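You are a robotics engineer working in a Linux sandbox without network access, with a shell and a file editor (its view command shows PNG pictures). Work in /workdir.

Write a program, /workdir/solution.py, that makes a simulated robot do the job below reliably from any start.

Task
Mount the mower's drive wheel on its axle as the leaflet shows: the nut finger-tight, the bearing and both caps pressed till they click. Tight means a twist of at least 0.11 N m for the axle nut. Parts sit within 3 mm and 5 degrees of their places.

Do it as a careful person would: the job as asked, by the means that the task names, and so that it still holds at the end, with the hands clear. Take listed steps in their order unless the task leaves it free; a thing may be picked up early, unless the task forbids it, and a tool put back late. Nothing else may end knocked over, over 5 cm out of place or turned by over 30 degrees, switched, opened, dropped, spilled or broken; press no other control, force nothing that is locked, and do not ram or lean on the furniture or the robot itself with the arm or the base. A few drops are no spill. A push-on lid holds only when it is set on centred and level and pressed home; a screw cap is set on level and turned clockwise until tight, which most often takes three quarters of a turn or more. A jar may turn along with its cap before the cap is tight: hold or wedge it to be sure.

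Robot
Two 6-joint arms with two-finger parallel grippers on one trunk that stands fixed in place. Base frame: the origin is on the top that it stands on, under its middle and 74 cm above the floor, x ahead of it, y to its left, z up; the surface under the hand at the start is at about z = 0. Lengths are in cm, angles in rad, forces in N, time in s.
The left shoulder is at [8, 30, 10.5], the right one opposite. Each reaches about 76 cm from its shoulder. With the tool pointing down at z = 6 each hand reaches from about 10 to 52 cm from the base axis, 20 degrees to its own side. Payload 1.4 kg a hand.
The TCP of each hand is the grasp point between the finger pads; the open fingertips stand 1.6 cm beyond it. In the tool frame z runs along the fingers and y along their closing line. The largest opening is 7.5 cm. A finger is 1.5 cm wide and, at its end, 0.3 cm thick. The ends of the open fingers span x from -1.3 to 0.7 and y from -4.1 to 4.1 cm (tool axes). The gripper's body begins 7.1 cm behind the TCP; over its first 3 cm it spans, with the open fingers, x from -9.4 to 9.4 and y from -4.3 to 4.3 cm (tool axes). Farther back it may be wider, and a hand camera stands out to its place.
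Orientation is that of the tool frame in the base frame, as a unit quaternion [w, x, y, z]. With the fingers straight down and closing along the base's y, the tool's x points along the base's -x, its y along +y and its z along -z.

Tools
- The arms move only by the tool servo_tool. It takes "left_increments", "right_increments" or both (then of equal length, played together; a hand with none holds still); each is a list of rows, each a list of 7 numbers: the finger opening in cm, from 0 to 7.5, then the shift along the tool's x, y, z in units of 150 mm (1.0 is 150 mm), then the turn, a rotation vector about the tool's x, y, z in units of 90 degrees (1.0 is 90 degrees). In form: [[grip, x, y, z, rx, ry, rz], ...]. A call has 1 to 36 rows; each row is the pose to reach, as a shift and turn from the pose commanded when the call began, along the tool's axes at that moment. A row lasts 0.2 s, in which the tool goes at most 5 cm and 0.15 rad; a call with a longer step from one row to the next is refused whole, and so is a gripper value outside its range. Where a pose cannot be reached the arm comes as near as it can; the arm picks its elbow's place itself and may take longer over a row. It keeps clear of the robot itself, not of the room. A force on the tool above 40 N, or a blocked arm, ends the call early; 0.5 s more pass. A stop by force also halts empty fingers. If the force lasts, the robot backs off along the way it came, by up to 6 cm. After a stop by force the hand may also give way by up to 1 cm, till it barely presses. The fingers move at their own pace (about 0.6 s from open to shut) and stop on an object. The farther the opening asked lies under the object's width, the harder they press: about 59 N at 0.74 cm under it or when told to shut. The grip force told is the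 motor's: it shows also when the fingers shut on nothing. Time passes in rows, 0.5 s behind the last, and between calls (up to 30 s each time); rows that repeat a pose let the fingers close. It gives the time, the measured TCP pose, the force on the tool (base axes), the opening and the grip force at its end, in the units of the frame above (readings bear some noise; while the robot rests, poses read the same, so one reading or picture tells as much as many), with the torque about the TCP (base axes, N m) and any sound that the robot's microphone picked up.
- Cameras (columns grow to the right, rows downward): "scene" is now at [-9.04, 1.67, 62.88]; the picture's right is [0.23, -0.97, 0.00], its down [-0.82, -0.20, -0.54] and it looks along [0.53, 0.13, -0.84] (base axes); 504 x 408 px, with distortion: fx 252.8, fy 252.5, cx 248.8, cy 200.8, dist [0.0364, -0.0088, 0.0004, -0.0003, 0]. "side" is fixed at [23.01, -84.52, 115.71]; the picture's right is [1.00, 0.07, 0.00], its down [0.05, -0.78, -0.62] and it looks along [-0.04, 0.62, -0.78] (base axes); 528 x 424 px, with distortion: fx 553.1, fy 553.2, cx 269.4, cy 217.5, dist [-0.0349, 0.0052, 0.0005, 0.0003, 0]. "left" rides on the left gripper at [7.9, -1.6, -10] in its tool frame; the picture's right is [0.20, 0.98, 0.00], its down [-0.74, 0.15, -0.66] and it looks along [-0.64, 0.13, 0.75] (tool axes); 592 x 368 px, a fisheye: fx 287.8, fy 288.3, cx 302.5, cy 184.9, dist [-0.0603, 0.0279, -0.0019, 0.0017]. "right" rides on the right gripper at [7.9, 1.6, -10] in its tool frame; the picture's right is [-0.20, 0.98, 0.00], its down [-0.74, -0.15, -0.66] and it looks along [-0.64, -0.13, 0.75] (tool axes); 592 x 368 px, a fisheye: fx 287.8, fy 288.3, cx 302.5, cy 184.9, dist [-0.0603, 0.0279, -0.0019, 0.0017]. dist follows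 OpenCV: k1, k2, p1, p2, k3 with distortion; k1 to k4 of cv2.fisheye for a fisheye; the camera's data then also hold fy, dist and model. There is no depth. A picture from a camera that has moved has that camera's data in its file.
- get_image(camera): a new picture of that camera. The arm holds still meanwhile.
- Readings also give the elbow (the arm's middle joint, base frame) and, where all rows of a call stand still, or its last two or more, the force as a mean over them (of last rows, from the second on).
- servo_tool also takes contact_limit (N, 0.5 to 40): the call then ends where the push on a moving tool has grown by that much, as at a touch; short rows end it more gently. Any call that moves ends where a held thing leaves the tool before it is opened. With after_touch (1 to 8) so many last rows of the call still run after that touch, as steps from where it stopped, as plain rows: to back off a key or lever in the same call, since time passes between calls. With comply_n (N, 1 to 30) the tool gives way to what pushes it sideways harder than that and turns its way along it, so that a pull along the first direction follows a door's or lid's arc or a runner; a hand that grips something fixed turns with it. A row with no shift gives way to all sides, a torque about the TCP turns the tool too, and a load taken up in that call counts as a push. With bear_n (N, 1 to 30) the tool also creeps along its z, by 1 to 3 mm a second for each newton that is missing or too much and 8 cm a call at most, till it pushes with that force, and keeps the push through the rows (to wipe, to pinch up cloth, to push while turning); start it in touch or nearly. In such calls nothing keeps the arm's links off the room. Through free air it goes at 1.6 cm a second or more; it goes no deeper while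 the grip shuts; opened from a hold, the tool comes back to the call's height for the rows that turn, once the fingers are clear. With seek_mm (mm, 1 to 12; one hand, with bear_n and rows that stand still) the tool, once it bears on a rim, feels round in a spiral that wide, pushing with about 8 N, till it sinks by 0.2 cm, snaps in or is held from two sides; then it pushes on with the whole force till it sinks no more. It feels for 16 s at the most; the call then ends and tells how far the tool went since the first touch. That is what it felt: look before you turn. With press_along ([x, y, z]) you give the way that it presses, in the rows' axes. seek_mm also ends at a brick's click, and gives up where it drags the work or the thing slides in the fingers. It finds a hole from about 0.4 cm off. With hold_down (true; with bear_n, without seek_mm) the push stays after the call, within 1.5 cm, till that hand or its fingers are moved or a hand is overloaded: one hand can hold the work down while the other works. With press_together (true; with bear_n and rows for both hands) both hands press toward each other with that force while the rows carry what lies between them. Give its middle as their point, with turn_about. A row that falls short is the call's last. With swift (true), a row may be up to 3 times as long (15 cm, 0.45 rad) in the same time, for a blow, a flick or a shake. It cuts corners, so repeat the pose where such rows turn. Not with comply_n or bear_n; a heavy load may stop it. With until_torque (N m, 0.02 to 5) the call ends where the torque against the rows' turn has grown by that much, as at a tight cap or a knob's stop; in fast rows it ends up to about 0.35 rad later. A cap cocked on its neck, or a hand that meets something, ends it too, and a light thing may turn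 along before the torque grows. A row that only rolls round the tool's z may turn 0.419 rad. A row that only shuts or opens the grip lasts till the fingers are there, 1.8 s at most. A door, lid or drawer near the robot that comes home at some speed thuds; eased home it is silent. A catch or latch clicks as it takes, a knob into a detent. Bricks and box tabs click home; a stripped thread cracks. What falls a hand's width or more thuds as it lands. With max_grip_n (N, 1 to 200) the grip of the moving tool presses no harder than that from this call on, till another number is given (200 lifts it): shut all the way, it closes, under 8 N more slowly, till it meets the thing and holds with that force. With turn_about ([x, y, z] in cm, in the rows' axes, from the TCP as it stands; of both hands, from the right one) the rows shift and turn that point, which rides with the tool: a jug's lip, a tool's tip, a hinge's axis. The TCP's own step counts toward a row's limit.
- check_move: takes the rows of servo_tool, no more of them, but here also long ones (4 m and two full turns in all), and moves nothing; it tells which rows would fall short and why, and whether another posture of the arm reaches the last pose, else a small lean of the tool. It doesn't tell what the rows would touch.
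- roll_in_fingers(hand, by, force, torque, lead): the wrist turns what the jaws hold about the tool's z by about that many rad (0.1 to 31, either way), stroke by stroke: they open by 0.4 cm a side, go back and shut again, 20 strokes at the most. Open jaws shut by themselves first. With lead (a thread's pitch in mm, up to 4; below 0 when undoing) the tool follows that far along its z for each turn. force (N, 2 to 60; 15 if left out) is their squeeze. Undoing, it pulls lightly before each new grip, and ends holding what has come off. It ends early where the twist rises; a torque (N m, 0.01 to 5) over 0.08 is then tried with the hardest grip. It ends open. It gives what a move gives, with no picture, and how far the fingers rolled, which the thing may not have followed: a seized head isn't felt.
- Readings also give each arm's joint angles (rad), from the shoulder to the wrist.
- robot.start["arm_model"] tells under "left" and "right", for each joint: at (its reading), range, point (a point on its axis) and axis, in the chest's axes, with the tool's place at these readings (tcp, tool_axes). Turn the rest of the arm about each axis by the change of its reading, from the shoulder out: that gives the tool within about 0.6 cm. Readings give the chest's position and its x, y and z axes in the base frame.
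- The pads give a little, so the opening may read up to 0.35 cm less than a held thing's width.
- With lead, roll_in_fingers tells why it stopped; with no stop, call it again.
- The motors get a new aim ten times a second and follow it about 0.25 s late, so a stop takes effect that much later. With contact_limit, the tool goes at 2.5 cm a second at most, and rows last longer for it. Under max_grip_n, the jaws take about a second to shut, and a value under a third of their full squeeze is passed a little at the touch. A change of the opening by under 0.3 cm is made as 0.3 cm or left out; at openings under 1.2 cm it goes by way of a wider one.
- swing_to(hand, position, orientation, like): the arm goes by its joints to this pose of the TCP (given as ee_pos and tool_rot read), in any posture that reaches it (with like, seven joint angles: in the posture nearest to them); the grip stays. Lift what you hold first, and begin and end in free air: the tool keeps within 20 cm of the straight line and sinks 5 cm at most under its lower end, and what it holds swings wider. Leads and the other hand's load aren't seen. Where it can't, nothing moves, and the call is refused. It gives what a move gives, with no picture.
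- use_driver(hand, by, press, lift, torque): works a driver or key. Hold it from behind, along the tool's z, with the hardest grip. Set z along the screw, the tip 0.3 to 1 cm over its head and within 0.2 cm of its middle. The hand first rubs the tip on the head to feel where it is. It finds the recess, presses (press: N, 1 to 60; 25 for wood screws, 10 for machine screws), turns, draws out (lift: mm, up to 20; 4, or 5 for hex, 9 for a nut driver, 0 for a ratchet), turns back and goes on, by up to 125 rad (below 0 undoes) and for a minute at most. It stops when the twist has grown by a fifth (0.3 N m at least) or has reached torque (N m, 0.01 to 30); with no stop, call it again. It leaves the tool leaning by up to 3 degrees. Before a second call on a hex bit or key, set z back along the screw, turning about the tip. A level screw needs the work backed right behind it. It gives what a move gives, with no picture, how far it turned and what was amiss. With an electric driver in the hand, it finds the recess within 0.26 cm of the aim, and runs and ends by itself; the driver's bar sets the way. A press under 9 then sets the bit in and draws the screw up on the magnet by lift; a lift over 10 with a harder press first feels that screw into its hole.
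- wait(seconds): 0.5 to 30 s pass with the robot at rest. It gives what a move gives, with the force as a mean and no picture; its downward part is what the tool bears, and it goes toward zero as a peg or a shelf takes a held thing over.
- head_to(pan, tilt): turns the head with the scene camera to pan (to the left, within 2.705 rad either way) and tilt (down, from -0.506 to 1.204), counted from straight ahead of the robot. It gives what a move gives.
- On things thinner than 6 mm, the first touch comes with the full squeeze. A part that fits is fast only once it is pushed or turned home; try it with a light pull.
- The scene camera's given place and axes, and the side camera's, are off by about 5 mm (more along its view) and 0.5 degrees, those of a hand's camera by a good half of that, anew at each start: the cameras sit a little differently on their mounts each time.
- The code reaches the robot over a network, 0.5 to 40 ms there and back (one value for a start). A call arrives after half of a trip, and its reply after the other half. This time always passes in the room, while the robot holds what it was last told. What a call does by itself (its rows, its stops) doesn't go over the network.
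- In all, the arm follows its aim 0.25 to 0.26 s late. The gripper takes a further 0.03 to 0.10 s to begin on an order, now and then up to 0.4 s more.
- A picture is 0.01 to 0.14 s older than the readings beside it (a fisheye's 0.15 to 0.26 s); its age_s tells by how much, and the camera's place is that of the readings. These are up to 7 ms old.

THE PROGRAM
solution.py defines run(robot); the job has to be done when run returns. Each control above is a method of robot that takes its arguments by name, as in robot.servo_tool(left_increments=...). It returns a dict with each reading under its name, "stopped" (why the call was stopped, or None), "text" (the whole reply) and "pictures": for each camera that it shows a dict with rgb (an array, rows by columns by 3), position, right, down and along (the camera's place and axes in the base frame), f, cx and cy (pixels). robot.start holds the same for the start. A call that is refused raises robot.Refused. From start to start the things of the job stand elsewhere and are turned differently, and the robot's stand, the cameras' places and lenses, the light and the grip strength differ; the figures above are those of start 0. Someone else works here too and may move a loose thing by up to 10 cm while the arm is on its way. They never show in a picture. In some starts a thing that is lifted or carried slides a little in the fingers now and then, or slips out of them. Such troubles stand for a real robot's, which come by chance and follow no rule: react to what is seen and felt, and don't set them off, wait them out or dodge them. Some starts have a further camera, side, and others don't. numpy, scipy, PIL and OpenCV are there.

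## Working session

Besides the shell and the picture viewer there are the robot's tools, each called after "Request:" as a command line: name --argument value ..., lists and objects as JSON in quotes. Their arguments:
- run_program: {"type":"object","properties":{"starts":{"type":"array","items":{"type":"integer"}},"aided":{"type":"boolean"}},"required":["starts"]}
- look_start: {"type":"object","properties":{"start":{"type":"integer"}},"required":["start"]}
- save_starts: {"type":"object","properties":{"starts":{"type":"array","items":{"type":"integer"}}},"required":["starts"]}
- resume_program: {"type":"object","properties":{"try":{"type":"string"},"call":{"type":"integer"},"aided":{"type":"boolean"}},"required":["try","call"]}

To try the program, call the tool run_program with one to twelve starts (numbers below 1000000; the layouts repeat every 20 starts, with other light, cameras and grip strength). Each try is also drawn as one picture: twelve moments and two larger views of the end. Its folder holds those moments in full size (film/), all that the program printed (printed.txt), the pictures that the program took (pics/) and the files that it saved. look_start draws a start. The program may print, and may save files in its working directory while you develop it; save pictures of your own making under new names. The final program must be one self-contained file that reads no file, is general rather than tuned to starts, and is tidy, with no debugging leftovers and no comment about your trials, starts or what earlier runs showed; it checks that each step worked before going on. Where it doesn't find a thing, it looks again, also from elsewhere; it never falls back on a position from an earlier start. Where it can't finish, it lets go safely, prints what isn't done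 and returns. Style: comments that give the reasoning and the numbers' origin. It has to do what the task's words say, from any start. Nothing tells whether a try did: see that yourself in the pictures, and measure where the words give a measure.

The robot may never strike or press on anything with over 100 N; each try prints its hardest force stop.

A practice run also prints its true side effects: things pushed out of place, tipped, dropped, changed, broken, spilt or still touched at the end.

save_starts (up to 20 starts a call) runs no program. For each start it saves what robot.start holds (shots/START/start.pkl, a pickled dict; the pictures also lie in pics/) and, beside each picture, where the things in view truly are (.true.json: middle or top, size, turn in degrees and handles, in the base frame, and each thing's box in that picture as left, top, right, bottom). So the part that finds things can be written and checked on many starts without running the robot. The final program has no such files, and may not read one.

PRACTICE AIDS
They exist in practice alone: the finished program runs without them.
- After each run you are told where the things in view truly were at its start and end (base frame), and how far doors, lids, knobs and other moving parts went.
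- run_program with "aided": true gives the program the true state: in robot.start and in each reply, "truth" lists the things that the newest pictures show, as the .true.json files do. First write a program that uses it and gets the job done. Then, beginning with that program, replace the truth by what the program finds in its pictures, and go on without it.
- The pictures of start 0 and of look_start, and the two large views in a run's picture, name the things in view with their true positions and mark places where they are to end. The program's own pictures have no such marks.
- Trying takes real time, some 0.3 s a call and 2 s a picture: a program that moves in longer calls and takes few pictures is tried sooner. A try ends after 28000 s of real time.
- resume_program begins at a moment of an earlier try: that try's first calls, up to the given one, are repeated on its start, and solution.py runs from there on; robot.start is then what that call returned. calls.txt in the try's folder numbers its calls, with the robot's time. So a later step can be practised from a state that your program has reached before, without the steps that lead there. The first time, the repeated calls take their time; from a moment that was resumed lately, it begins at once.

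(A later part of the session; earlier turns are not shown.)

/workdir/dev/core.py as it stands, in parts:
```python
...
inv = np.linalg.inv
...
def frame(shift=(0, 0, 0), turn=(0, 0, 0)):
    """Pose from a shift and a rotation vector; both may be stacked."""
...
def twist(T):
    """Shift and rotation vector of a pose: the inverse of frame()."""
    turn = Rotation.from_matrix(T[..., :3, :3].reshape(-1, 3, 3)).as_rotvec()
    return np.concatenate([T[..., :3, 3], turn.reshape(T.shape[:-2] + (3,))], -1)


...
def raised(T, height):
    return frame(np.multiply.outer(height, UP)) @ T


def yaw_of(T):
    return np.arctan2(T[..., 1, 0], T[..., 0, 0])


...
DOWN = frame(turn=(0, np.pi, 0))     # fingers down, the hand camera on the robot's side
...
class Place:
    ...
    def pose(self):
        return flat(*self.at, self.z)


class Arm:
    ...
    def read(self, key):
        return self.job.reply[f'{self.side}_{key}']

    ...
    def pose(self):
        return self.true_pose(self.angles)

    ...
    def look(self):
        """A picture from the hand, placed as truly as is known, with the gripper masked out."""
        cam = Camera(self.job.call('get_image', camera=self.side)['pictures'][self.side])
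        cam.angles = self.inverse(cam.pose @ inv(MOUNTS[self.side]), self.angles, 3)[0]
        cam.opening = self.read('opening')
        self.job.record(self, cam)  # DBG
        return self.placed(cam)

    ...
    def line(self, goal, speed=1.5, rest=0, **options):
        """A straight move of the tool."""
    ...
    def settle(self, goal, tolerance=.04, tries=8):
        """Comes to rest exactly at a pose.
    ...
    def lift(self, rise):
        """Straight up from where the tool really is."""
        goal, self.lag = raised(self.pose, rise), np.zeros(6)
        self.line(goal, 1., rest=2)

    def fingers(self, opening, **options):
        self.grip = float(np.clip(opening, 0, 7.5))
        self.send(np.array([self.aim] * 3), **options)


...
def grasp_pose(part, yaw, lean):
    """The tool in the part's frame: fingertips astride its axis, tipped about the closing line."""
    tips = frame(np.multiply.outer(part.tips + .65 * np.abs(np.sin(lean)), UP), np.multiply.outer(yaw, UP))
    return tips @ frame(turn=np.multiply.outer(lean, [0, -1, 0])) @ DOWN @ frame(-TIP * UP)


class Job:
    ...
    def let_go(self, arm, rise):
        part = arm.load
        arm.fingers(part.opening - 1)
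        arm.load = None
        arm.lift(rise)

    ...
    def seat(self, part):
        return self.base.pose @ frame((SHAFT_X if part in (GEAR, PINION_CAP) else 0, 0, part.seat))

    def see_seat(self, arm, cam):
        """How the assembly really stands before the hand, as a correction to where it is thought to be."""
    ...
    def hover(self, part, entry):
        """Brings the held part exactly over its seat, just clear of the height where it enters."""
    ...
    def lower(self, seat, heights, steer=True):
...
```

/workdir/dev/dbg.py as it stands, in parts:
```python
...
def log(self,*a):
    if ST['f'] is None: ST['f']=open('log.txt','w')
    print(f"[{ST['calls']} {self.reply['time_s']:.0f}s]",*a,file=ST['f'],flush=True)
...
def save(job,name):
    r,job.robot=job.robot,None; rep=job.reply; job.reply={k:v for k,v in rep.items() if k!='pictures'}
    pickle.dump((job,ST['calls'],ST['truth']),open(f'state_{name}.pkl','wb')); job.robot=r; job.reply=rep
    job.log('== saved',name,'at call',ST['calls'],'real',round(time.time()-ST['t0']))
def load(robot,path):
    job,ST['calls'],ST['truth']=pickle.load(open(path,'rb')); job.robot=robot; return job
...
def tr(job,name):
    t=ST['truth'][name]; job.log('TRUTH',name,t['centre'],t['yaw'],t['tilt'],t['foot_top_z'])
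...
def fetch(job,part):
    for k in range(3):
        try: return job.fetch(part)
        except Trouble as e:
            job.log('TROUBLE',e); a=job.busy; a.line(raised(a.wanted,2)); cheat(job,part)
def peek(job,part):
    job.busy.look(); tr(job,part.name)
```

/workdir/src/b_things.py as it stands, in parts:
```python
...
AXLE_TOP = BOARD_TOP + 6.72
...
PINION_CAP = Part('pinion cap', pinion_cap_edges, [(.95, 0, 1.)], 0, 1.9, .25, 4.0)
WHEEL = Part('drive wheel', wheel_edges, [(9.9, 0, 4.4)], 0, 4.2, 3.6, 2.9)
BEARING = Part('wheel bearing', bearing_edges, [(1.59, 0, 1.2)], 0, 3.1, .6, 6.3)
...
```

```bash
cd /workdir && cat src/f_job.py; cat solution.py; cat dev/dbg.py; cat build.py
```

```text
# ---------------------------------------------------------------- the job

LOOSE = np.r_[[1.] * 3, [rad(3)] * 3]            # how far a fit may move a thing that is only roughly known
SURE = np.r_[[.15] * 3, [rad(.4)] * 3]           # ... and one that is known from the calibrated arm


def lean_to_reach(arm, T):
    """The pose with the least outward lean that the arm reaches, or None."""
    poses = leaned(T, arm.bearing(T[:3, 3]), rad(np.arange(0, 60, 4)))
    reached = arm.reach(poses)[1] > .06
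    return poses[reached.argmax()] if reached.any() else None


def grasp_pose(part, yaw, lean):
    """The tool in the part's frame: fingertips astride its axis, tipped about the closing line."""
    tips = frame(np.multiply.outer(part.tips + .65 * np.abs(np.sin(lean)), UP), np.multiply.outer(yaw, UP))
    return tips @ frame(turn=np.multiply.outer(lean, [0, -1, 0])) @ DOWN @ frame(-TIP * UP)


class Job:
    def __init__(self, robot):
        self.robot, self.reply = robot, robot.start
        self.arms = [Arm(self, side, robot.start) for side in ('left', 'right')]
        self.base = None
        self.places = {}                 # where each loose part lies
        self.mounted = {}                # the pose of each mounted part
        self.clutter = np.zeros(MAP_SHAPE, np.float32)

    def call(self, name, **arguments):
        reply = getattr(self.robot, name)(**arguments)
        self.note(name, arguments, reply)  # DBG
        if 'left_ee_pos' in reply:
            self.reply = reply
        return reply

    def heights(self, without=None):
        heights = self.clutter.copy()
        board = np.array([(x, y, BOARD_TOP) for x in BOARD_X for y in BOARD_Y])
        fixed = [board, ring(.6, AXLE_TOP), ring(.6, SHAFT_TOP) + (SHAFT_X, 0, 0), ring(1.6, BOARD_TOP + 1.6) + (3.4, -11.3, 0)]
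        bodies = [put(self.base.pose, body) for body in fixed]
        for part, pose in [*self.mounted.items(), *((part, place.pose) for part, place in self.places.items())]:
            if part is not without:
                bodies += part.bodies(pose)
        for body in bodies:
            paint(heights, body)
        return heights

    def measure_arm(self, arm):
        """Looks at the base from several sides to learn how the arm differs from its readings."""
        base = self.base if arm is self.main else Place(*self.base.at, spread=(.1, .1, rad(.2)))
        heights = self.heights()
        for back, aside, z, yaw, lean, tip in ((0, 0, 15, 0, 0, 0), (5, 0, 20, 0, 25, 0), (0, 5, 14, -20, 0, 12),
                                               (0, 0, 13.5, -70, 0, 0), (10, 0, 12, 0, 0, 0), (0, 0, 13.5, 70, 0, 0)):
            axle = base.pose[:3, 3]
            distance = norm(axle[:2] - arm.foot)
            yaw = rad(yaw) * (1 if distance < 42 else .5)
            out = flat(*arm.foot, arm.bearing(axle)) @ frame((min(distance, 38) - back, aside, z))
            goal = lean_to_reach(arm, out @ frame(turn=(rad(-tip), rad(-lean), 0)) @ flat(0, 0, yaw) @ DOWN)
            if goal is None:
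                continue
            travel(arm, goal, heights)
            cam = arm.look()
            wide = not arm.views
            tries = [scan(cam, base.pose @ flat(0, 0, yaw), base_edges(cam.eye(base.pose)), lattice(4.5 if wide else 1.6, .2), 2)
                     for yaw in rad([-9, -6, -3, 0, 3, 6, 9] if wide else [-1.5, 1.5])]
            fit = Fit(cam, base_edges, max(tries, key=lambda t: t[0])[1], LOOSE, (8, 6, 4, 3, 2, 1.5))
            self.show(cam, 'base', fit)  # DBG
            if fit.share > .55:
                arm.learn(cam, fit, base)
                self.see_fingers(arm, cam)
                arm.calibrate()

    def see_fingers(self, arm, cam):
        """The fingers' outline tells how the camera really sits on its mount."""
        cam.hidden[:] = 0
        model = finger_edges(cam.opening)
        start = scan(cam, cam.tool, model, lattice(.7, .05, (-.5, -.25, 0, .25, .5)))[1]
        fit = Fit(cam, lambda eye: model, start, np.r_[[.3] * 3, [rad(.1)] * 3])
        self.show(cam, 'fingers', fit)  # DBG
        if fit.share > .65:
            arm.learn(cam, fit, None)

    def sight(self, arm, part, reach):
        """Finds a loose part within `reach` of where it is thought to lie, and corrects its place."""
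        cam, place = arm.look(), self.places[part]
        fresh = place.spread[2] > 1
        turns = np.arange(0, part.repeat, rad(5)) if part.repeat and fresh else [0]
        best = scan(cam, place.pose, part.edges(cam.eye(place.pose)), lattice(reach, .07))[1]
        tries = [scan(cam, best @ flat(0, 0, a), part.edges(cam.eye(best @ flat(0, 0, a))), lattice(.21, .07)) for a in turns]
        fit = Fit(cam, part.edges, max(tries, key=lambda t: t[0])[1], np.r_[[.3] * 3, rad([.5, .5, 4])])
        self.show(cam, part.name, fit)  # DBG
        if fit.share < .55:
            raise Trouble(f'the {part.name} is not where it was seen')
        if fresh:
            place = self.places[part] = Place(*fit.pose[:2, 3], yaw_of(fit.pose), spread=(1, 1, .2))
        arm.learn(cam, fit, place)
        arm.calibrate()
        return fit

    def see_load(self, arm, cam, spread):
        """Where the part really sits in the fingers."""
        fit = Fit(cam, arm.load.edges, cam.tool @ arm.hold, spread)
        self.log('  load moved', np.round(twist(inv(cam.tool @ arm.hold) @ fit.pose) * [1, 1, 1, 57.3, 57.3, 57.3], 2), 'opening', cam.opening)  # DBG
        self.show(cam, 'held ' + arm.load.name, fit)  # DBG
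        arm.hold = inv(cam.tool) @ fit.pose
        return fit

    # ---- choosing grasps

    def strain(self, arm, poses, rises, heights, opening):
        """A price for working at these tool poses and the given heights above them."""
        q, room = arm.reach(np.stack([raised(poses, rise) for rise in rises]))
        price = np.where(room.min(0) > .04, 1 / (room.min(0).clip(0) + .05) + 1.5 * np.abs(q[0, ..., 5]), np.inf)
        can, points = np.isfinite(price), hand_points(opening)
        for margin, weight in ((.25, 100), (1., 12), (2.5, 1.5)):
            price[can] += weight * overlap(swollen(heights, margin), poses[can], points)
        return price

    def grasps(self, arm, part):
        """The ways to grip a part (by lean and by turn) with the price of picking it up so."""
        leans = rad([0, 8, 16, 24, 32, 40])[:, None]
        yaws = np.pi / 2 + np.arange(0, 2 * np.pi - .01, {NUT: np.pi / 3, GEAR: np.pi / 13}.get(part, np.pi / 12))
        grasps = grasp_pose(part, *np.broadcast_arrays(yaws, leans))
        price = self.strain(arm, self.places[part].pose @ grasps, (0, part.height - part.tips + 3), self.heights(part), part.opening)
        return grasps, price + np.degrees(leans) / 3

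    def spare_places(self, part):
        """Free patches of bench where the main arm can work with its fingers straight down."""
        spots = lattice(36, 3)[:, :2] + self.main.foot
        distance = norm(spots - self.main.foot, axis=1)
        room = CELL * cv2.distanceTransform(np.uint8(self.heights(part) == 0), cv2.DIST_L2, 5)[cells(spots)] - part.radius
        good = (distance > 19) & (distance < 36) & (spots[:, 0] > 6 + part.radius) & (room > 1.2)
        price = np.abs(distance - 27) / 2 + 1.5 * (6 - room).clip(0) + norm(spots - self.base.at[:2], axis=1) / 5
        return frame(np.c_[spots, 0 * distance][good]), price[good]

    def pick(self, arm, part, grasp):
        """Takes a part from the bench, looking at it twice on the way down."""
        turn = yaw_of(self.places[part].pose @ grasp)

        def goal(rise):
            pose = self.places[part].pose @ grasp
            # A better look may have turned the part's frame by a whole number of its repeats.
            off = wrap(turn - yaw_of(pose))
            step = {NUT: np.pi / 3, GEAR: np.pi / 13}.get(part)
            return raised(self.places[part].pose @ flat(0, 0, step * round(off / step) if step else off) @ grasp, rise)
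        arm.grip = part.opening
        above = part.height - part.tips + .6
        travel(arm, goal(above + 2.4), self.heights())
        self.sight(arm, part, 1.5)
        arm.settle(goal(above), .15)
        self.sight(arm, part, .35)
        arm.settle(goal(above), .1)
        arm.settle(goal(0), .07, 4)
        arm.fingers(0)
        arm.load, arm.hold = part, inv(arm.pose) @ self.places.pop(part).pose
        self.see_load(arm, arm.look(), np.r_[.2, .2, .05, rad([1, 1, 3])])
        arm.lift(3)
        self.see_load(arm, arm.look(), np.r_[.1, .1, .1, rad([1, 1, 3])])

    def let_go(self, arm, rise):
        part = arm.load
        arm.fingers(part.opening - 1)
        arm.load = None
        arm.lift(rise)

    def put_down(self, arm):
        """Lays the held part on a spare place."""
        part = arm.load
        spots, price = self.spare_places(part)
        targets = spots[:, None] @ frame(turn=np.outer(np.arange(18) * np.pi / 9, UP))
        price = price[:, None] + self.strain(arm, targets @ inv(arm.hold), (0, 3), self.heights(), part.opening)
        if part is SHIELD:               # turned about as it will be mounted
            price += 2 * np.abs(wrap(yaw_of(targets) - self.base.at[2]))
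        target = targets[np.unravel_index(price.argmin(), price.shape)]
        travel(arm, raised(target @ inv(arm.hold), 3), self.heights())
        arm.settle(raised(target @ inv(arm.hold), .6), .15)
        arm.line(raised(target @ inv(arm.hold), -.35), .3, rest=1)
        pose = arm.pose @ arm.hold
        self.log('  put down at', np.round(twist(pose), 2))  # DBG
        self.places[part] = Place(*pose[:2, 3], yaw_of(pose))
        self.let_go(arm, 3)

    def fetch(self, part):
        """Gets a part into the main hand, by way of a spare place if it lies badly for that hand."""
        seat = self.seat(part)
        grasps, price = self.grasps(self.main, part)
        placing = self.strain(self.main, seat @ grasps, (0, AXLE_TOP + .8 - seat[2, 3]), self.heights(part), part.opening - 1)
        price = price + (placing if part is SHIELD else placing.min(1, keepdims=True))
        self.log('fetch', part.name, np.round(price.min(1), 1))  # DBG
        price[1 if part is NUT else 3:] = np.inf
        if price.min() < 30:
            return self.pick(self.main, part, grasps[np.unravel_index(price.argmin(), price.shape)])
        options = []
        spots, comfort = self.spare_places(part)
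        for arm in self.arms:
            grasps, price = self.grasps(arm, part)
            putting = self.strain(arm, spots[:, None, None] @ grasps[:, ::2], (0, 3), self.heights(part), part.opening)
            price = price + (putting.min(2) + comfort[:, None]).min(0)[:, None]
            options.append((price.min(), arm, grasps[np.unravel_index(price.argmin(), price.shape)]))
        self.log('  ferry', [round(o[0], 1) for o in options])  # DBG
        _, arm, grasp = min(options, key=lambda option: option[0])
        self.use(arm)
        self.pick(arm, part, grasp)
        self.put_down(arm)
        self.use(self.main)
        return self.fetch(part)

    def park(self, arm):
        outward = np.sign(arm.foot[1]) * rad(75)
        travel(arm, flat(*arm.foot, outward) @ frame((20, 0, 15)) @ DOWN, self.heights())

    def use(self, arm):
        """Gives one arm the bench: the other stands aside."""
        if arm is not self.busy:
            self.park(self.busy)
            self.busy = arm
        if not arm.views:
            self.measure_arm(arm)

    def seat(self, part):
        return self.base.pose @ frame((SHAFT_X if part in (GEAR, PINION_CAP) else 0, 0, part.seat))

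    def see_seat(self, arm, cam):
        """How the assembly really stands before the hand, as a correction to where it is thought to be."""
        if arm.load:
            cam.hide(arm.load.bodies(cam.tool @ arm.hold, .1))
        if WHEEL in self.mounted:
            pose, edges = self.mounted[WHEEL], WHEEL.edges
            cam.hide([put(self.base.pose, np.r_[ring(.7, AXLE_TOP - 2), ring(.7, AXLE_TOP)])])
        else:
            pose, edges = self.base.pose, base_edges
        for part, at in self.mounted.items():
            if WHEEL not in self.mounted or PARTS.index(part) > PARTS.index(WHEEL):
                cam.hide(part.bodies(at, .15))
        fit = Fit(cam, edges, pose, SURE, (4, 3, 2, 1.5))
        self.log('  seat moved', np.round(twist(inv(pose) @ fit.pose) * [1, 1, 1, 57.3, 57.3, 57.3], 2))  # DBG
        self.show(cam, 'seat', fit)  # DBG
        return fit.pose @ inv(pose) if fit.share > .5 and fit.agree.sum() > 25 else np.eye(4)

    def hover(self, part, entry):
        """Brings the held part exactly over its seat, just clear of the height where it enters."""
        arm, seat = self.main, self.seat(part)
        if part is not SHIELD:
            seats = seat @ frame(turn=np.outer(np.arange(24) * np.pi / 12, UP))
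            price = self.strain(arm, seats @ inv(arm.hold), (0, AXLE_TOP + .8 - part.seat), self.heights(), part.opening - 1)
            seat = seats[price.argmin()]
        travel(arm, raised(seat, entry - part.seat + 1.5) @ inv(arm.hold), self.heights())
        aim = seat
        for gap in (1., .5):
            arm.settle(raised(aim, entry - part.seat + gap) @ inv(arm.hold), .1)
            cam = arm.look()
            self.see_load(arm, cam, np.r_[.1, .1, .1, rad([1, 1, 3])])
            aim = self.see_seat(arm, cam) @ seat
        return aim

    def lower(self, seat, heights, steer=True):
        arm = self.main
        for height in heights:
            goal = seat @ frame(height * UP) @ inv(arm.hold)
            arm.line(goal, .4, rest=1)
            off = twist(inv(seat) @ arm.pose @ arm.hold)
            self.log(f'  lower {height:.2f} at', np.round(off * [1, 1, 1, 57.3, 57.3, 57.3], 2), 'F', arm.read('force'))  # DBG
            if steer:
                arm.lag = arm.lag + .6 * (arm.reach(frame(seat[:3, :2] @ -off[:2]) @ goal)[0] - arm.reach(goal)[0])
        return off
import sys
sys.path.insert(0,'/workdir/dev')
from dbg import *
def run(robot):
    job=load(robot,'/workdir/runs/013_start3/state_cap_on.pkl'); L,R=job.arms
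    fetch(job,WHEEL); tr(job,WHEEL.name)
    job.save('wheel_held')
    job.gseat=seat=job.hover(WHEEL,AXLE_TOP); e=AXLE_TOP-WHEEL.seat; tr(job,WHEEL.name)
    job.save('wheel_hover')
    job.lower(seat,e+np.array([.25,0,-.4,-.8,-1.2,-1.6,-2,-2.4,-2.8])); peek(job,WHEEL)
    job.lower(seat,[2.2,1.7,1.2,.8,.4,0,-.4,-.8,-1.2],False); peek(job,WHEEL)
    job.let_go(L,4); peek(job,WHEEL)
    job.save('wheel_on')
import sys,pickle,time,os,json
sys.path.insert(0,'/workdir/dev')
import core
from core import *
np.set_printoptions(suppress=True,precision=3,linewidth=220)
Part.__reduce__=lambda s:(part_named,(s.name,))
def part_named(n): return [p for p in core.PARTS if p.name==n][0]
ST=dict(f=None,calls=0,shots=0,n=0,truth={},t0=time.time())
def log(self,*a):
    if ST['f'] is None: ST['f']=open('log.txt','w')
    print(f"[{ST['calls']} {self.reply['time_s']:.0f}s]",*a,file=ST['f'],flush=True)
def note(self,name,args,reply):
    ST['calls']+=1
    for t in reply.get('truth') or []: ST['truth'][t['name']]=t
    if name=='get_image': return
    extra={k:v for k,v in reply.items() if not k.startswith(('left','right','chest','head','time','text','truth','pict','stopped','arm_m'))}
    if reply.get('stopped') or extra or name not in('servo_tool','head_to') or any(k for k in args if not k.endswith('increments')):
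        log(self,'   call',name,{k:v for k,v in args.items() if not k.endswith('increments')},'stopped:',reply.get('stopped'),extra)
def record(self,arm,cam):
    ST['shots']+=1; os.makedirs('cams',exist_ok=True)
    d=dict(cam.__dict__); d['rgb']=cam.rgb.astype(np.uint8); d.pop('hidden'); d['side']=arm.side if arm else 'scene'; d['truth']=dict(ST['truth'])
    if arm: d.update(error=arm.error.copy(),load=arm.load and arm.load.name,hold=arm.hold)
    cam.number=ST['shots']; pickle.dump(d,open(f"cams/{ST['shots']:03d}.pkl",'wb'))
def show(self,cam,tag,fit,zoom=None):
    ST['n']+=1; os.makedirs('fits',exist_ok=True)
    log(self,f"  fit {ST['n']} pic {getattr(cam,'number',0)} {tag}: share {fit.share:.2f} seen {fit.seen:.2f}",np.round(twist(fit.pose)*[1,1,1,57.3,57.3,57.3],2))
    uv=cam.project(fit.points); lo=np.clip(uv.min(0)-25,0,[500,300]).astype(int); hi=np.clip(uv.max(0)+25,lo+20,cam.rgb.shape[1::-1]).astype(int)
    sc=min(5,560/(hi-lo)[0],400/(hi-lo)[1])
    im=cv2.resize(np.clip(cam.rgb[lo[1]:hi[1],lo[0]:hi[0],::-1]*1.4,0,255).astype(np.uint8),None,fx=sc,fy=sc,interpolation=cv2.INTER_CUBIC)
    seen=cam.sees(uv)
    for u,ok,s in zip(uv,fit.agree,seen):
        if np.abs(u).max()<3000: cv2.circle(im,tuple(np.round((u-lo+.5)*sc-.5).astype(int).tolist()),1,(0,255,0) if ok else (255,0,255) if s else (255,128,0),-1)
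    if cam.fisheye: im=im[::-1,::-1]
    cv2.imwrite(f"fits/{ST['n']:03d}_{tag.replace(' ','_')}.png",im)
    pickle.dump((getattr(cam,'number',0),tag,inv(cam.pose)@fit.pose,cam.hidden.astype(bool),fit.share),open(f"fits/{ST['n']:03d}.pkl",'wb'))
def save(job,name):
    r,job.robot=job.robot,None; rep=job.reply; job.reply={k:v for k,v in rep.items() if k!='pictures'}
    pickle.dump((job,ST['calls'],ST['truth']),open(f'state_{name}.pkl','wb')); job.robot=r; job.reply=rep
    job.log('== saved',name,'at call',ST['calls'],'real',round(time.time()-ST['t0']))
def load(robot,path):
    job,ST['calls'],ST['truth']=pickle.load(open(path,'rb')); job.robot=robot; return job
Job.log=log; Job.note=note; Job.record=record; Job.show=show; Job.save=save
def tr(job,name):
    t=ST['truth'][name]; job.log('TRUTH',name,t['centre'],t['yaw'],t['tilt'],t['foot_top_z'])
def cheat(job,part):
    job.call('get_image',camera='scene'); t=ST['truth'][part.name]; job.places[part]=Place(*t['centre'][:2],rad(t['yaw']+{SHIELD:90,NUT:30}.get(part,0)))
def fetch(job,part):
    for k in range(3):
        try: return job.fetch(part)
        except Trouble as e:
            job.log('TROUBLE',e); a=job.busy; a.line(raised(a.wanted,2)); cheat(job,part)
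def peek(job,part):
    job.busy.look(); tr(job,part.name)
import glob,sys,re
src=''.join(open(f).read() for f in sorted(glob.glob('/workdir/src/[a-z]_*.py')))
open('/workdir/dev/core.py','w').write(src)
if 'final' in sys.argv:
    out=''.join(l for l in src.splitlines(True) if not l.rstrip().endswith('# DBG'))
    open('/workdir/solution.py','w').write(out)
```

```bash
cd /workdir && tail -40 runs/014_start3/log.txt; ls runs/014_start3 runs/014_start3/pics | head -60; cat shots/3/pics/*scene*.true.json | python3 -c "
import json,sys
d=json.load(sys.stdin)
for t in (d if isinstance(d,list) else d.get('things',d)): print(t)
"
```

```text
[175 234s]   fit 3 pic 3 held drive wheel: share 0.81 seen 0.88 [ 37.32  36.62  -0.11   0.55  -0.07 117.63]
[177 236s]   load moved [-0.05 -0.14 -0.13 -0.29  0.25  2.97] opening 4.03
[177 236s]   fit 4 pic 4 held drive wheel: share 0.82 seen 0.80 [ 36.84  36.59   1.53   1.97   0.93 120.45]
[177 236s] TRUTH drive wheel [36.8, 36.6, 3.8] 100.0 2 [1.3, 6.3]
[177 236s] == saved wheel_held at call 177 real 174
[177 236s]   travel left 45 [[32.4, 35.6, 15.5], [29.7, 17.0, 19.0], [31.3, 16.1, 15.3]]
[181 243s]   settled 2 [ 0.04 -0.04 -0.05  0.5  -0.21 -0.03] lag [  1.1  -5.9 -26.1   7.5   8.6  -1.6]
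[182 243s]   load moved [-0.01 -0.04 -0.04  0.01 -0.01  1.98] opening 4.03
[182 243s]   fit 5 pic 5 held drive wheel: share 0.86 seen 0.82 [31.93 16.02  9.43  0.39 -0.33 92.55]
[182 243s]   seat moved [ 0.  0.  0.  0.  0. -0.]
[182 243s]   fit 6 pic 5 seat: share 0.00 seen 0.00 [31.82 15.96  0.    0.    0.    0.52]
[184 245s]   settled 1 [ 0.07 -0.   -0.07  0.17 -0.35  0.21] lag [  0.9 -11.9 -14.3   3.1  -0.2  -5.8]
[185 245s]   load moved [-0.01 -0.02 -0.02 -0.06 -0.01  1.57] opening 4.03
[185 245s]   fit 7 pic 6 held drive wheel: share 0.86 seen 0.82 [31.9  15.93  8.9   0.38 -0.02 92.33]
[185 245s]   seat moved [ 0.  0.  0.  0.  0. -0.]
[185 245s]   fit 8 pic 6 seat: share 0.00 seen 0.00 [31.82 15.96  0.    0.    0.    0.52]
[185 245s] TRUTH drive wheel [31.5, 16.0, 11.2] 68.0 0 [8.9, 13.5]
[185 245s] == saved wheel_hover at call 185 real 185
[186 246s]   lower 5.87 at [-0.01 -0.13  5.93  0.02 -0.35  0.25] F [1.4, -0.7, -3.4]
[187 247s]   lower 5.62 at [ 0.06 -0.07  5.66  0.24 -0.41  0.14] F [1.4, -0.9, -3.1]
[188 249s]   lower 5.22 at [ 0.11 -0.02  5.17  0.44 -0.58  0.15] F [2.5, -0.9, -3.0]
[189 250s]   lower 4.82 at [-0.   -0.05  4.73  0.35 -0.46 -0.08] F [2.3, -1.4, -3.6]
[190 252s]   lower 4.42 at [ 0.03  0.02  4.29  0.43 -0.59 -0.07] F [2.7, 0.0, -3.3]
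[191 253s]   lower 4.02 at [-0.03 -0.01  3.99  0.35 -0.46 -0.08] F [2.7, -0.7, -2.9]
[192 255s]   lower 3.62 at [ 0.02  0.03  3.53  0.44 -0.59 -0.07] F [3.3, -2.1, -2.9]
[193 256s]   lower 3.22 at [-0.03 -0.07  3.18  0.24 -0.43 -0.08] F [2.0, -0.8, -3.4]
[194 258s]   lower 2.82 at [-0.08 -0.05  2.82  0.13 -0.41 -0.19] F [2.4, -0.6, -3.1]
[195 258s] TRUTH drive wheel [31.4, 16.0, 8.0] 66.0 0 [5.7, 10.3]
[196 259s]   lower 2.20 at [-0.05 -0.09  2.16  0.02 -0.38 -0.08] F [3.7, -1.3, -3.5]
[197 261s]   lower 1.70 at [-0.1  -0.13  1.64 -0.09 -0.35 -0.08] F [2.9, -2.1, -2.6]
[198 262s]   lower 1.20 at [-0.14 -0.11  1.16 -0.18 -0.22 -0.2 ] F [3.9, -0.6, -3.4]
[199 263s]   lower 0.80 at [-0.12 -0.11  0.73 -0.3  -0.19 -0.23] F [2.7, -1.4, -2.8]
[200 265s]   lower 0.40 at [-0.11 -0.17  0.51 -0.4  -0.16 -0.09] F [3.0, -1.5, -2.7]
[201 266s]   lower 0.00 at [-0.11 -0.17  0.13 -0.49 -0.02 -0.1 ] F [3.6, -0.8, -2.9]
[202 266s]   lower -0.40 at [-0.12 -0.17 -0.17 -0.61 -0.   -0.24] F [2.2, -0.5, -1.7]
[203 267s]   lower -0.80 at [-0.14 -0.17 -0.32 -0.61 -0.   -0.24] F [2.8, -1.3, -0.7]
[204 268s]   lower -1.20 at [-0.16 -0.17 -0.34 -0.6  -0.   -0.24] F [3.9, -1.0, 5.3]
[205 268s] TRUTH drive wheel [31.5, 16.0, 4.9] 66.0 1 [2.6, 7.2]
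[208 272s] TRUTH drive wheel [31.5, 16.0, 4.9] 66.0 0 [2.7, 7.1]
[208 272s] == saved wheel_on at call 208 real 215
runs/014_start3:
calls.txt
cams
film
film.png
fits
log.txt
pics
printed.txt
solution.py
state_wheel_held.pkl
state_wheel_hover.pkl
state_wheel_on.pkl

runs/014_start3/pics:
194_left.json
194_left.png
196_left.json
196_left.png
200_left.json
200_left.png
205_left.json
205_left.png
207_left.json
207_left.png
213_left.json
213_left.png
216_left.json
216_left.png
227_left.json
227_left.png
238_left.json
238_left.png
241_left.json
241_left.png
{'name': 'dust shield', 'centre': [35.9, -6.4, 0.8], 'size': [14.3, 14.4, 1.6], 'yaw': 139.0, 'tilt': 0, 'foot_top_z': [0.0, 1.6], 'box': [256, 165, 298, 200]}
{'name': 'pinion gear', 'centre': [20.0, -0.7, 0.7], 'size': [2.5, 2.6, 1.4], 'yaw': 26.0, 'tilt': 0, 'foot_top_z': [0.0, 1.4], 'box': [254, 218, 264, 228]}
{'name': 'drive wheel', 'centre': [37.2, 36.6, 2.2], 'size': [19.8, 19.8, 4.4], 'yaw': 100.0, 'tilt': 0, 'foot_top_z': [0.0, 4.4], 'box': [119, 143, 182, 196]}
{'name': 'pinion cap', 'centre': [25.2, 10.6, 0.5], 'size': [1.9, 1.9, 1.0], 'yaw': 125.0, 'tilt': 0, 'foot_top_z': [0.0, 1.0], 'box': [220, 202, 226, 209]}
{'name': 'wheel bearing', 'centre': [27.0, -22.4, 0.6], 'size': [3.1, 3.1, 1.2], 'yaw': -172.0, 'tilt': 0, 'foot_top_z': [0.0, 1.2], 'box': [323, 202, 335, 211]}
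{'name': 'axle nut', 'centre': [26.3, -36.9, 0.6], 'size': [2.0, 2.0, 1.2], 'yaw': 123.0, 'tilt': 0, 'foot_top_z': [0.0, 1.2], 'box': [372, 208, 381, 215]}
{'name': 'hub cap', 'centre': [37.4, -27.9, 1.5], 'size': [5.0, 5.0, 2.9], 'yaw': 105.0, 'tilt': 0, 'foot_top_z': [0.0, 2.9], 'box': [334, 171, 352, 188]}
{'name': 'carburetor', 'centre': [40.7, -49.5, 2.6], 'size': [6.4, 7.5, 5.2], 'yaw': -102.0, 'tilt': 0, 'foot_top_z': [0.0, 5.2], 'box': [394, 162, 405, 181]}
{'name': 'insulator block', 'centre': [30.7, -49.3, 0.7], 'size': [6.0, 5.7, 1.4], 'yaw': -82.0, 'tilt': 0, 'foot_top_z': [0.0, 1.4]}
{'name': 'hank of rope', 'centre': [69.0, -33.0, 4.4], 'size': [26.7, 8.7, 8.9], 'yaw': -84.0, 'tilt': 0, 'foot_top_z': [0.0, 8.9], 'box': [312, 98, 362, 122]}
{'name': 'wheel leaflet', 'centre': [64.4, 10.0, 13.3], 'size': [42.0, 19.3, 26.5], 'yaw': -95.0, 'tilt': 0, 'foot_top_z': [0.0, 26.5], 'box': [171, 36, 304, 145]}
{'name': 'carburetor gasket', 'centre': [37.0, -60.0, 1.5], 'size': [6.1, 3.5, 0.2], 'yaw': -90.0, 'tilt': 0, 'foot_top_z': [1.4, 1.6]}
{'name': 'spacer plate', 'centre': [43.5, -60.0, 1.6], 'size': [5.9, 3.3, 0.4], 'yaw': -90.0, 'tilt': 0, 'foot_top_z': [1.4, 1.8]}
{'name': 'gasket stand', 'centre': [37.0, -60.0, 0.7], 'size': [3.8, 17.0, 1.4], 'yaw': -90.0, 'tilt': 0, 'foot_top_z': [0.0, 1.4], 'box': [441, 189, 461, 211]}
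{'name': 'port gasket', 'centre': [30.5, -60.0, 1.5], 'size': [6.1, 3.5, 0.2], 'yaw': -90.0, 'tilt': 0, 'foot_top_z': [1.4, 1.6], 'box': [442, 198, 464, 207]}
{'name': 'paint can', 'centre': [66.0, 64.0, 7.9], 'size': [15.0, 15.0, 15.8], 'yaw': -70.0, 'tilt': 0, 'foot_top_z': [0.0, 15.8], 'box': [107, 89, 125, 121]}
```

View /workdir/start0/pics/000_scene.png

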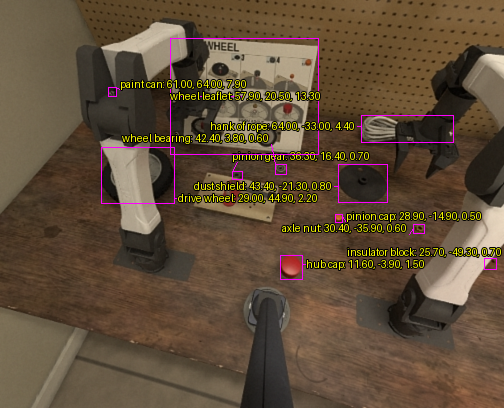

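```bash
cd /workdir && sed -i "s/0, 4.2, 3.6, 2.9)/0, 4.2, 3.7, 2.7)/" src/b_things.py && python3 build.py && cat > solution.py <<'EOF'
import sys
sys.path.insert(0,'/workdir/dev')
from dbg import *
def run(robot):
    job=load(robot,'/workdir/runs/014_start3/state_wheel_on.pkl'); L,R=job.arms
    job.mounted[WHEEL]=job.seat(WHEEL)
    job.see_seat(L,L.look())
    fetch(job,BEARING); tr(job,BEARING.name)
    job.save('bearing_held')
    job.gseat=seat=job.hover(BEARING,AXLE_TOP); e=AXLE_TOP-BEARING.seat; tr(job,BEARING.name)
    job.save('bearing_hover')
    job.lower(seat,e+np.array([.25,0,-.4,-.8,-1.2])); peek(job,BEARING)
    job.lower(seat,[.7,.4,.1,-.2],False); peek(job,BEARING)
    job.let_go(L,3); peek(job,BEARING)
    job.save('bearing_in')
    L.fingers(1.9)
    tool=seat@grasp_pose(BEARING,yaw_of(inv(seat)@L.pose@DOWN),0.)@frame((0,0,BEARING.tips-1.2))
    L.settle(raised(tool,2.2),.08); L.look()
    for h in (1.6,1.2,.8,.4,0,-.4,-.8,-1.2,-1.6,-2,-2.4,-2.8,-3.2):
        L.line(raised(tool,h),.4,rest=1)
        job.log('press',h,np.round(twist(inv(tool)@L.pose)*[1,1,1,57.3,57.3,57.3],2),L.read('force'),job.reply.get('heard'))
        if job.reply.get('heard'): break
    peek(job,BEARING)
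    L.lift(3); peek(job,BEARING)
    job.save('bearing_on')
EOF
```

```text
(no output)
```

Request:
resume_program --try "014_start3" --call 208 --aided true

```text
start 3: the program did not end by itself; ended at 26920 s after 13636 calls; force stops 0; side effects: none; picture: runs/015_start3/film.png
truly, at the start (base frame, cm): dust shield middle [35.9, -6.4, 0.8], turned 139.0 degrees; pinion gear middle [20.0, -0.7, 0.7], turned 26.0 degrees; drive wheel middle [37.2, 36.6, 2.2], turned 100.0 degrees; pinion cap middle [25.2, 10.6, 0.5], turned 125.0 degrees; wheel bearing middle [27.0, -22.4, 0.6], turned -172.0 degrees; axle nut middle [26.3, -36.9, 0.6], turned 123.0 degrees; hub cap middle [37.4, -27.9, 1.5], turned 105.0 degrees; carburetor middle [40.7, -49.5, 2.6], turned -102.0 degrees; insulator block middle [30.7, -49.3, 0.7], turned -82.0 degrees; hank of rope middle [69.0, -33.0, 4.4], turned -84.0 degrees; wheel leaflet middle [64.4, 10.0, 13.3], turned -95.0 degrees; carburetor gasket middle [37.0, -60.0, 1.5], turned -90.0 degrees; spacer plate middle [43.5, -60.0, 1.6], turned -90.0 degrees; gasket stand middle [37.0, -60.0, 0.7], turned -90.0 degrees; port gasket middle [30.5, -60.0, 1.5], turned -90.0 degrees; paint can middle [66.0, 64.0, 7.9], turned -70.0 degrees
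truly, at the end (base frame, cm): dust shield middle [31.5, 16.0, 3.1], turned -88.0 degrees; pinion gear middle [36.5, 16.0, 3.3], turned 76.0 degrees; drive wheel middle [31.5, 16.0, 4.9], turned 66.0 degrees; pinion cap middle [36.5, 16.0, 4.5], turned -160.0 degrees; wheel bearing middle [33.5, 36.0, 0.6], turned -20.0 degrees; axle nut middle [26.3, -36.9, 0.6], turned 123.0 degrees; hub cap middle [37.4, -27.9, 1.5], turned 105.0 degrees; insulator block middle [30.7, -49.3, 0.7], turned -82.0 degrees; port gasket middle [30.5, -60.0, 1.5], turned -90.0 degrees; carburetor gasket middle [37.0, -60.0, 1.5], turned -90.0 degrees; gasket stand middle [37.0, -60.0, 0.7], turned -90.0 degrees; carburetor middle [40.7, -49.5, 2.6], turned -102.0 degrees; spacer plate middle [43.5, -60.0, 1.6], turned -90.0 degrees; wheel leaflet middle [64.4, 10.0, 13.3], turned -95.0 degrees; paint can middle [66.0, 64.0, 7.9], turned -70.0 degrees
```

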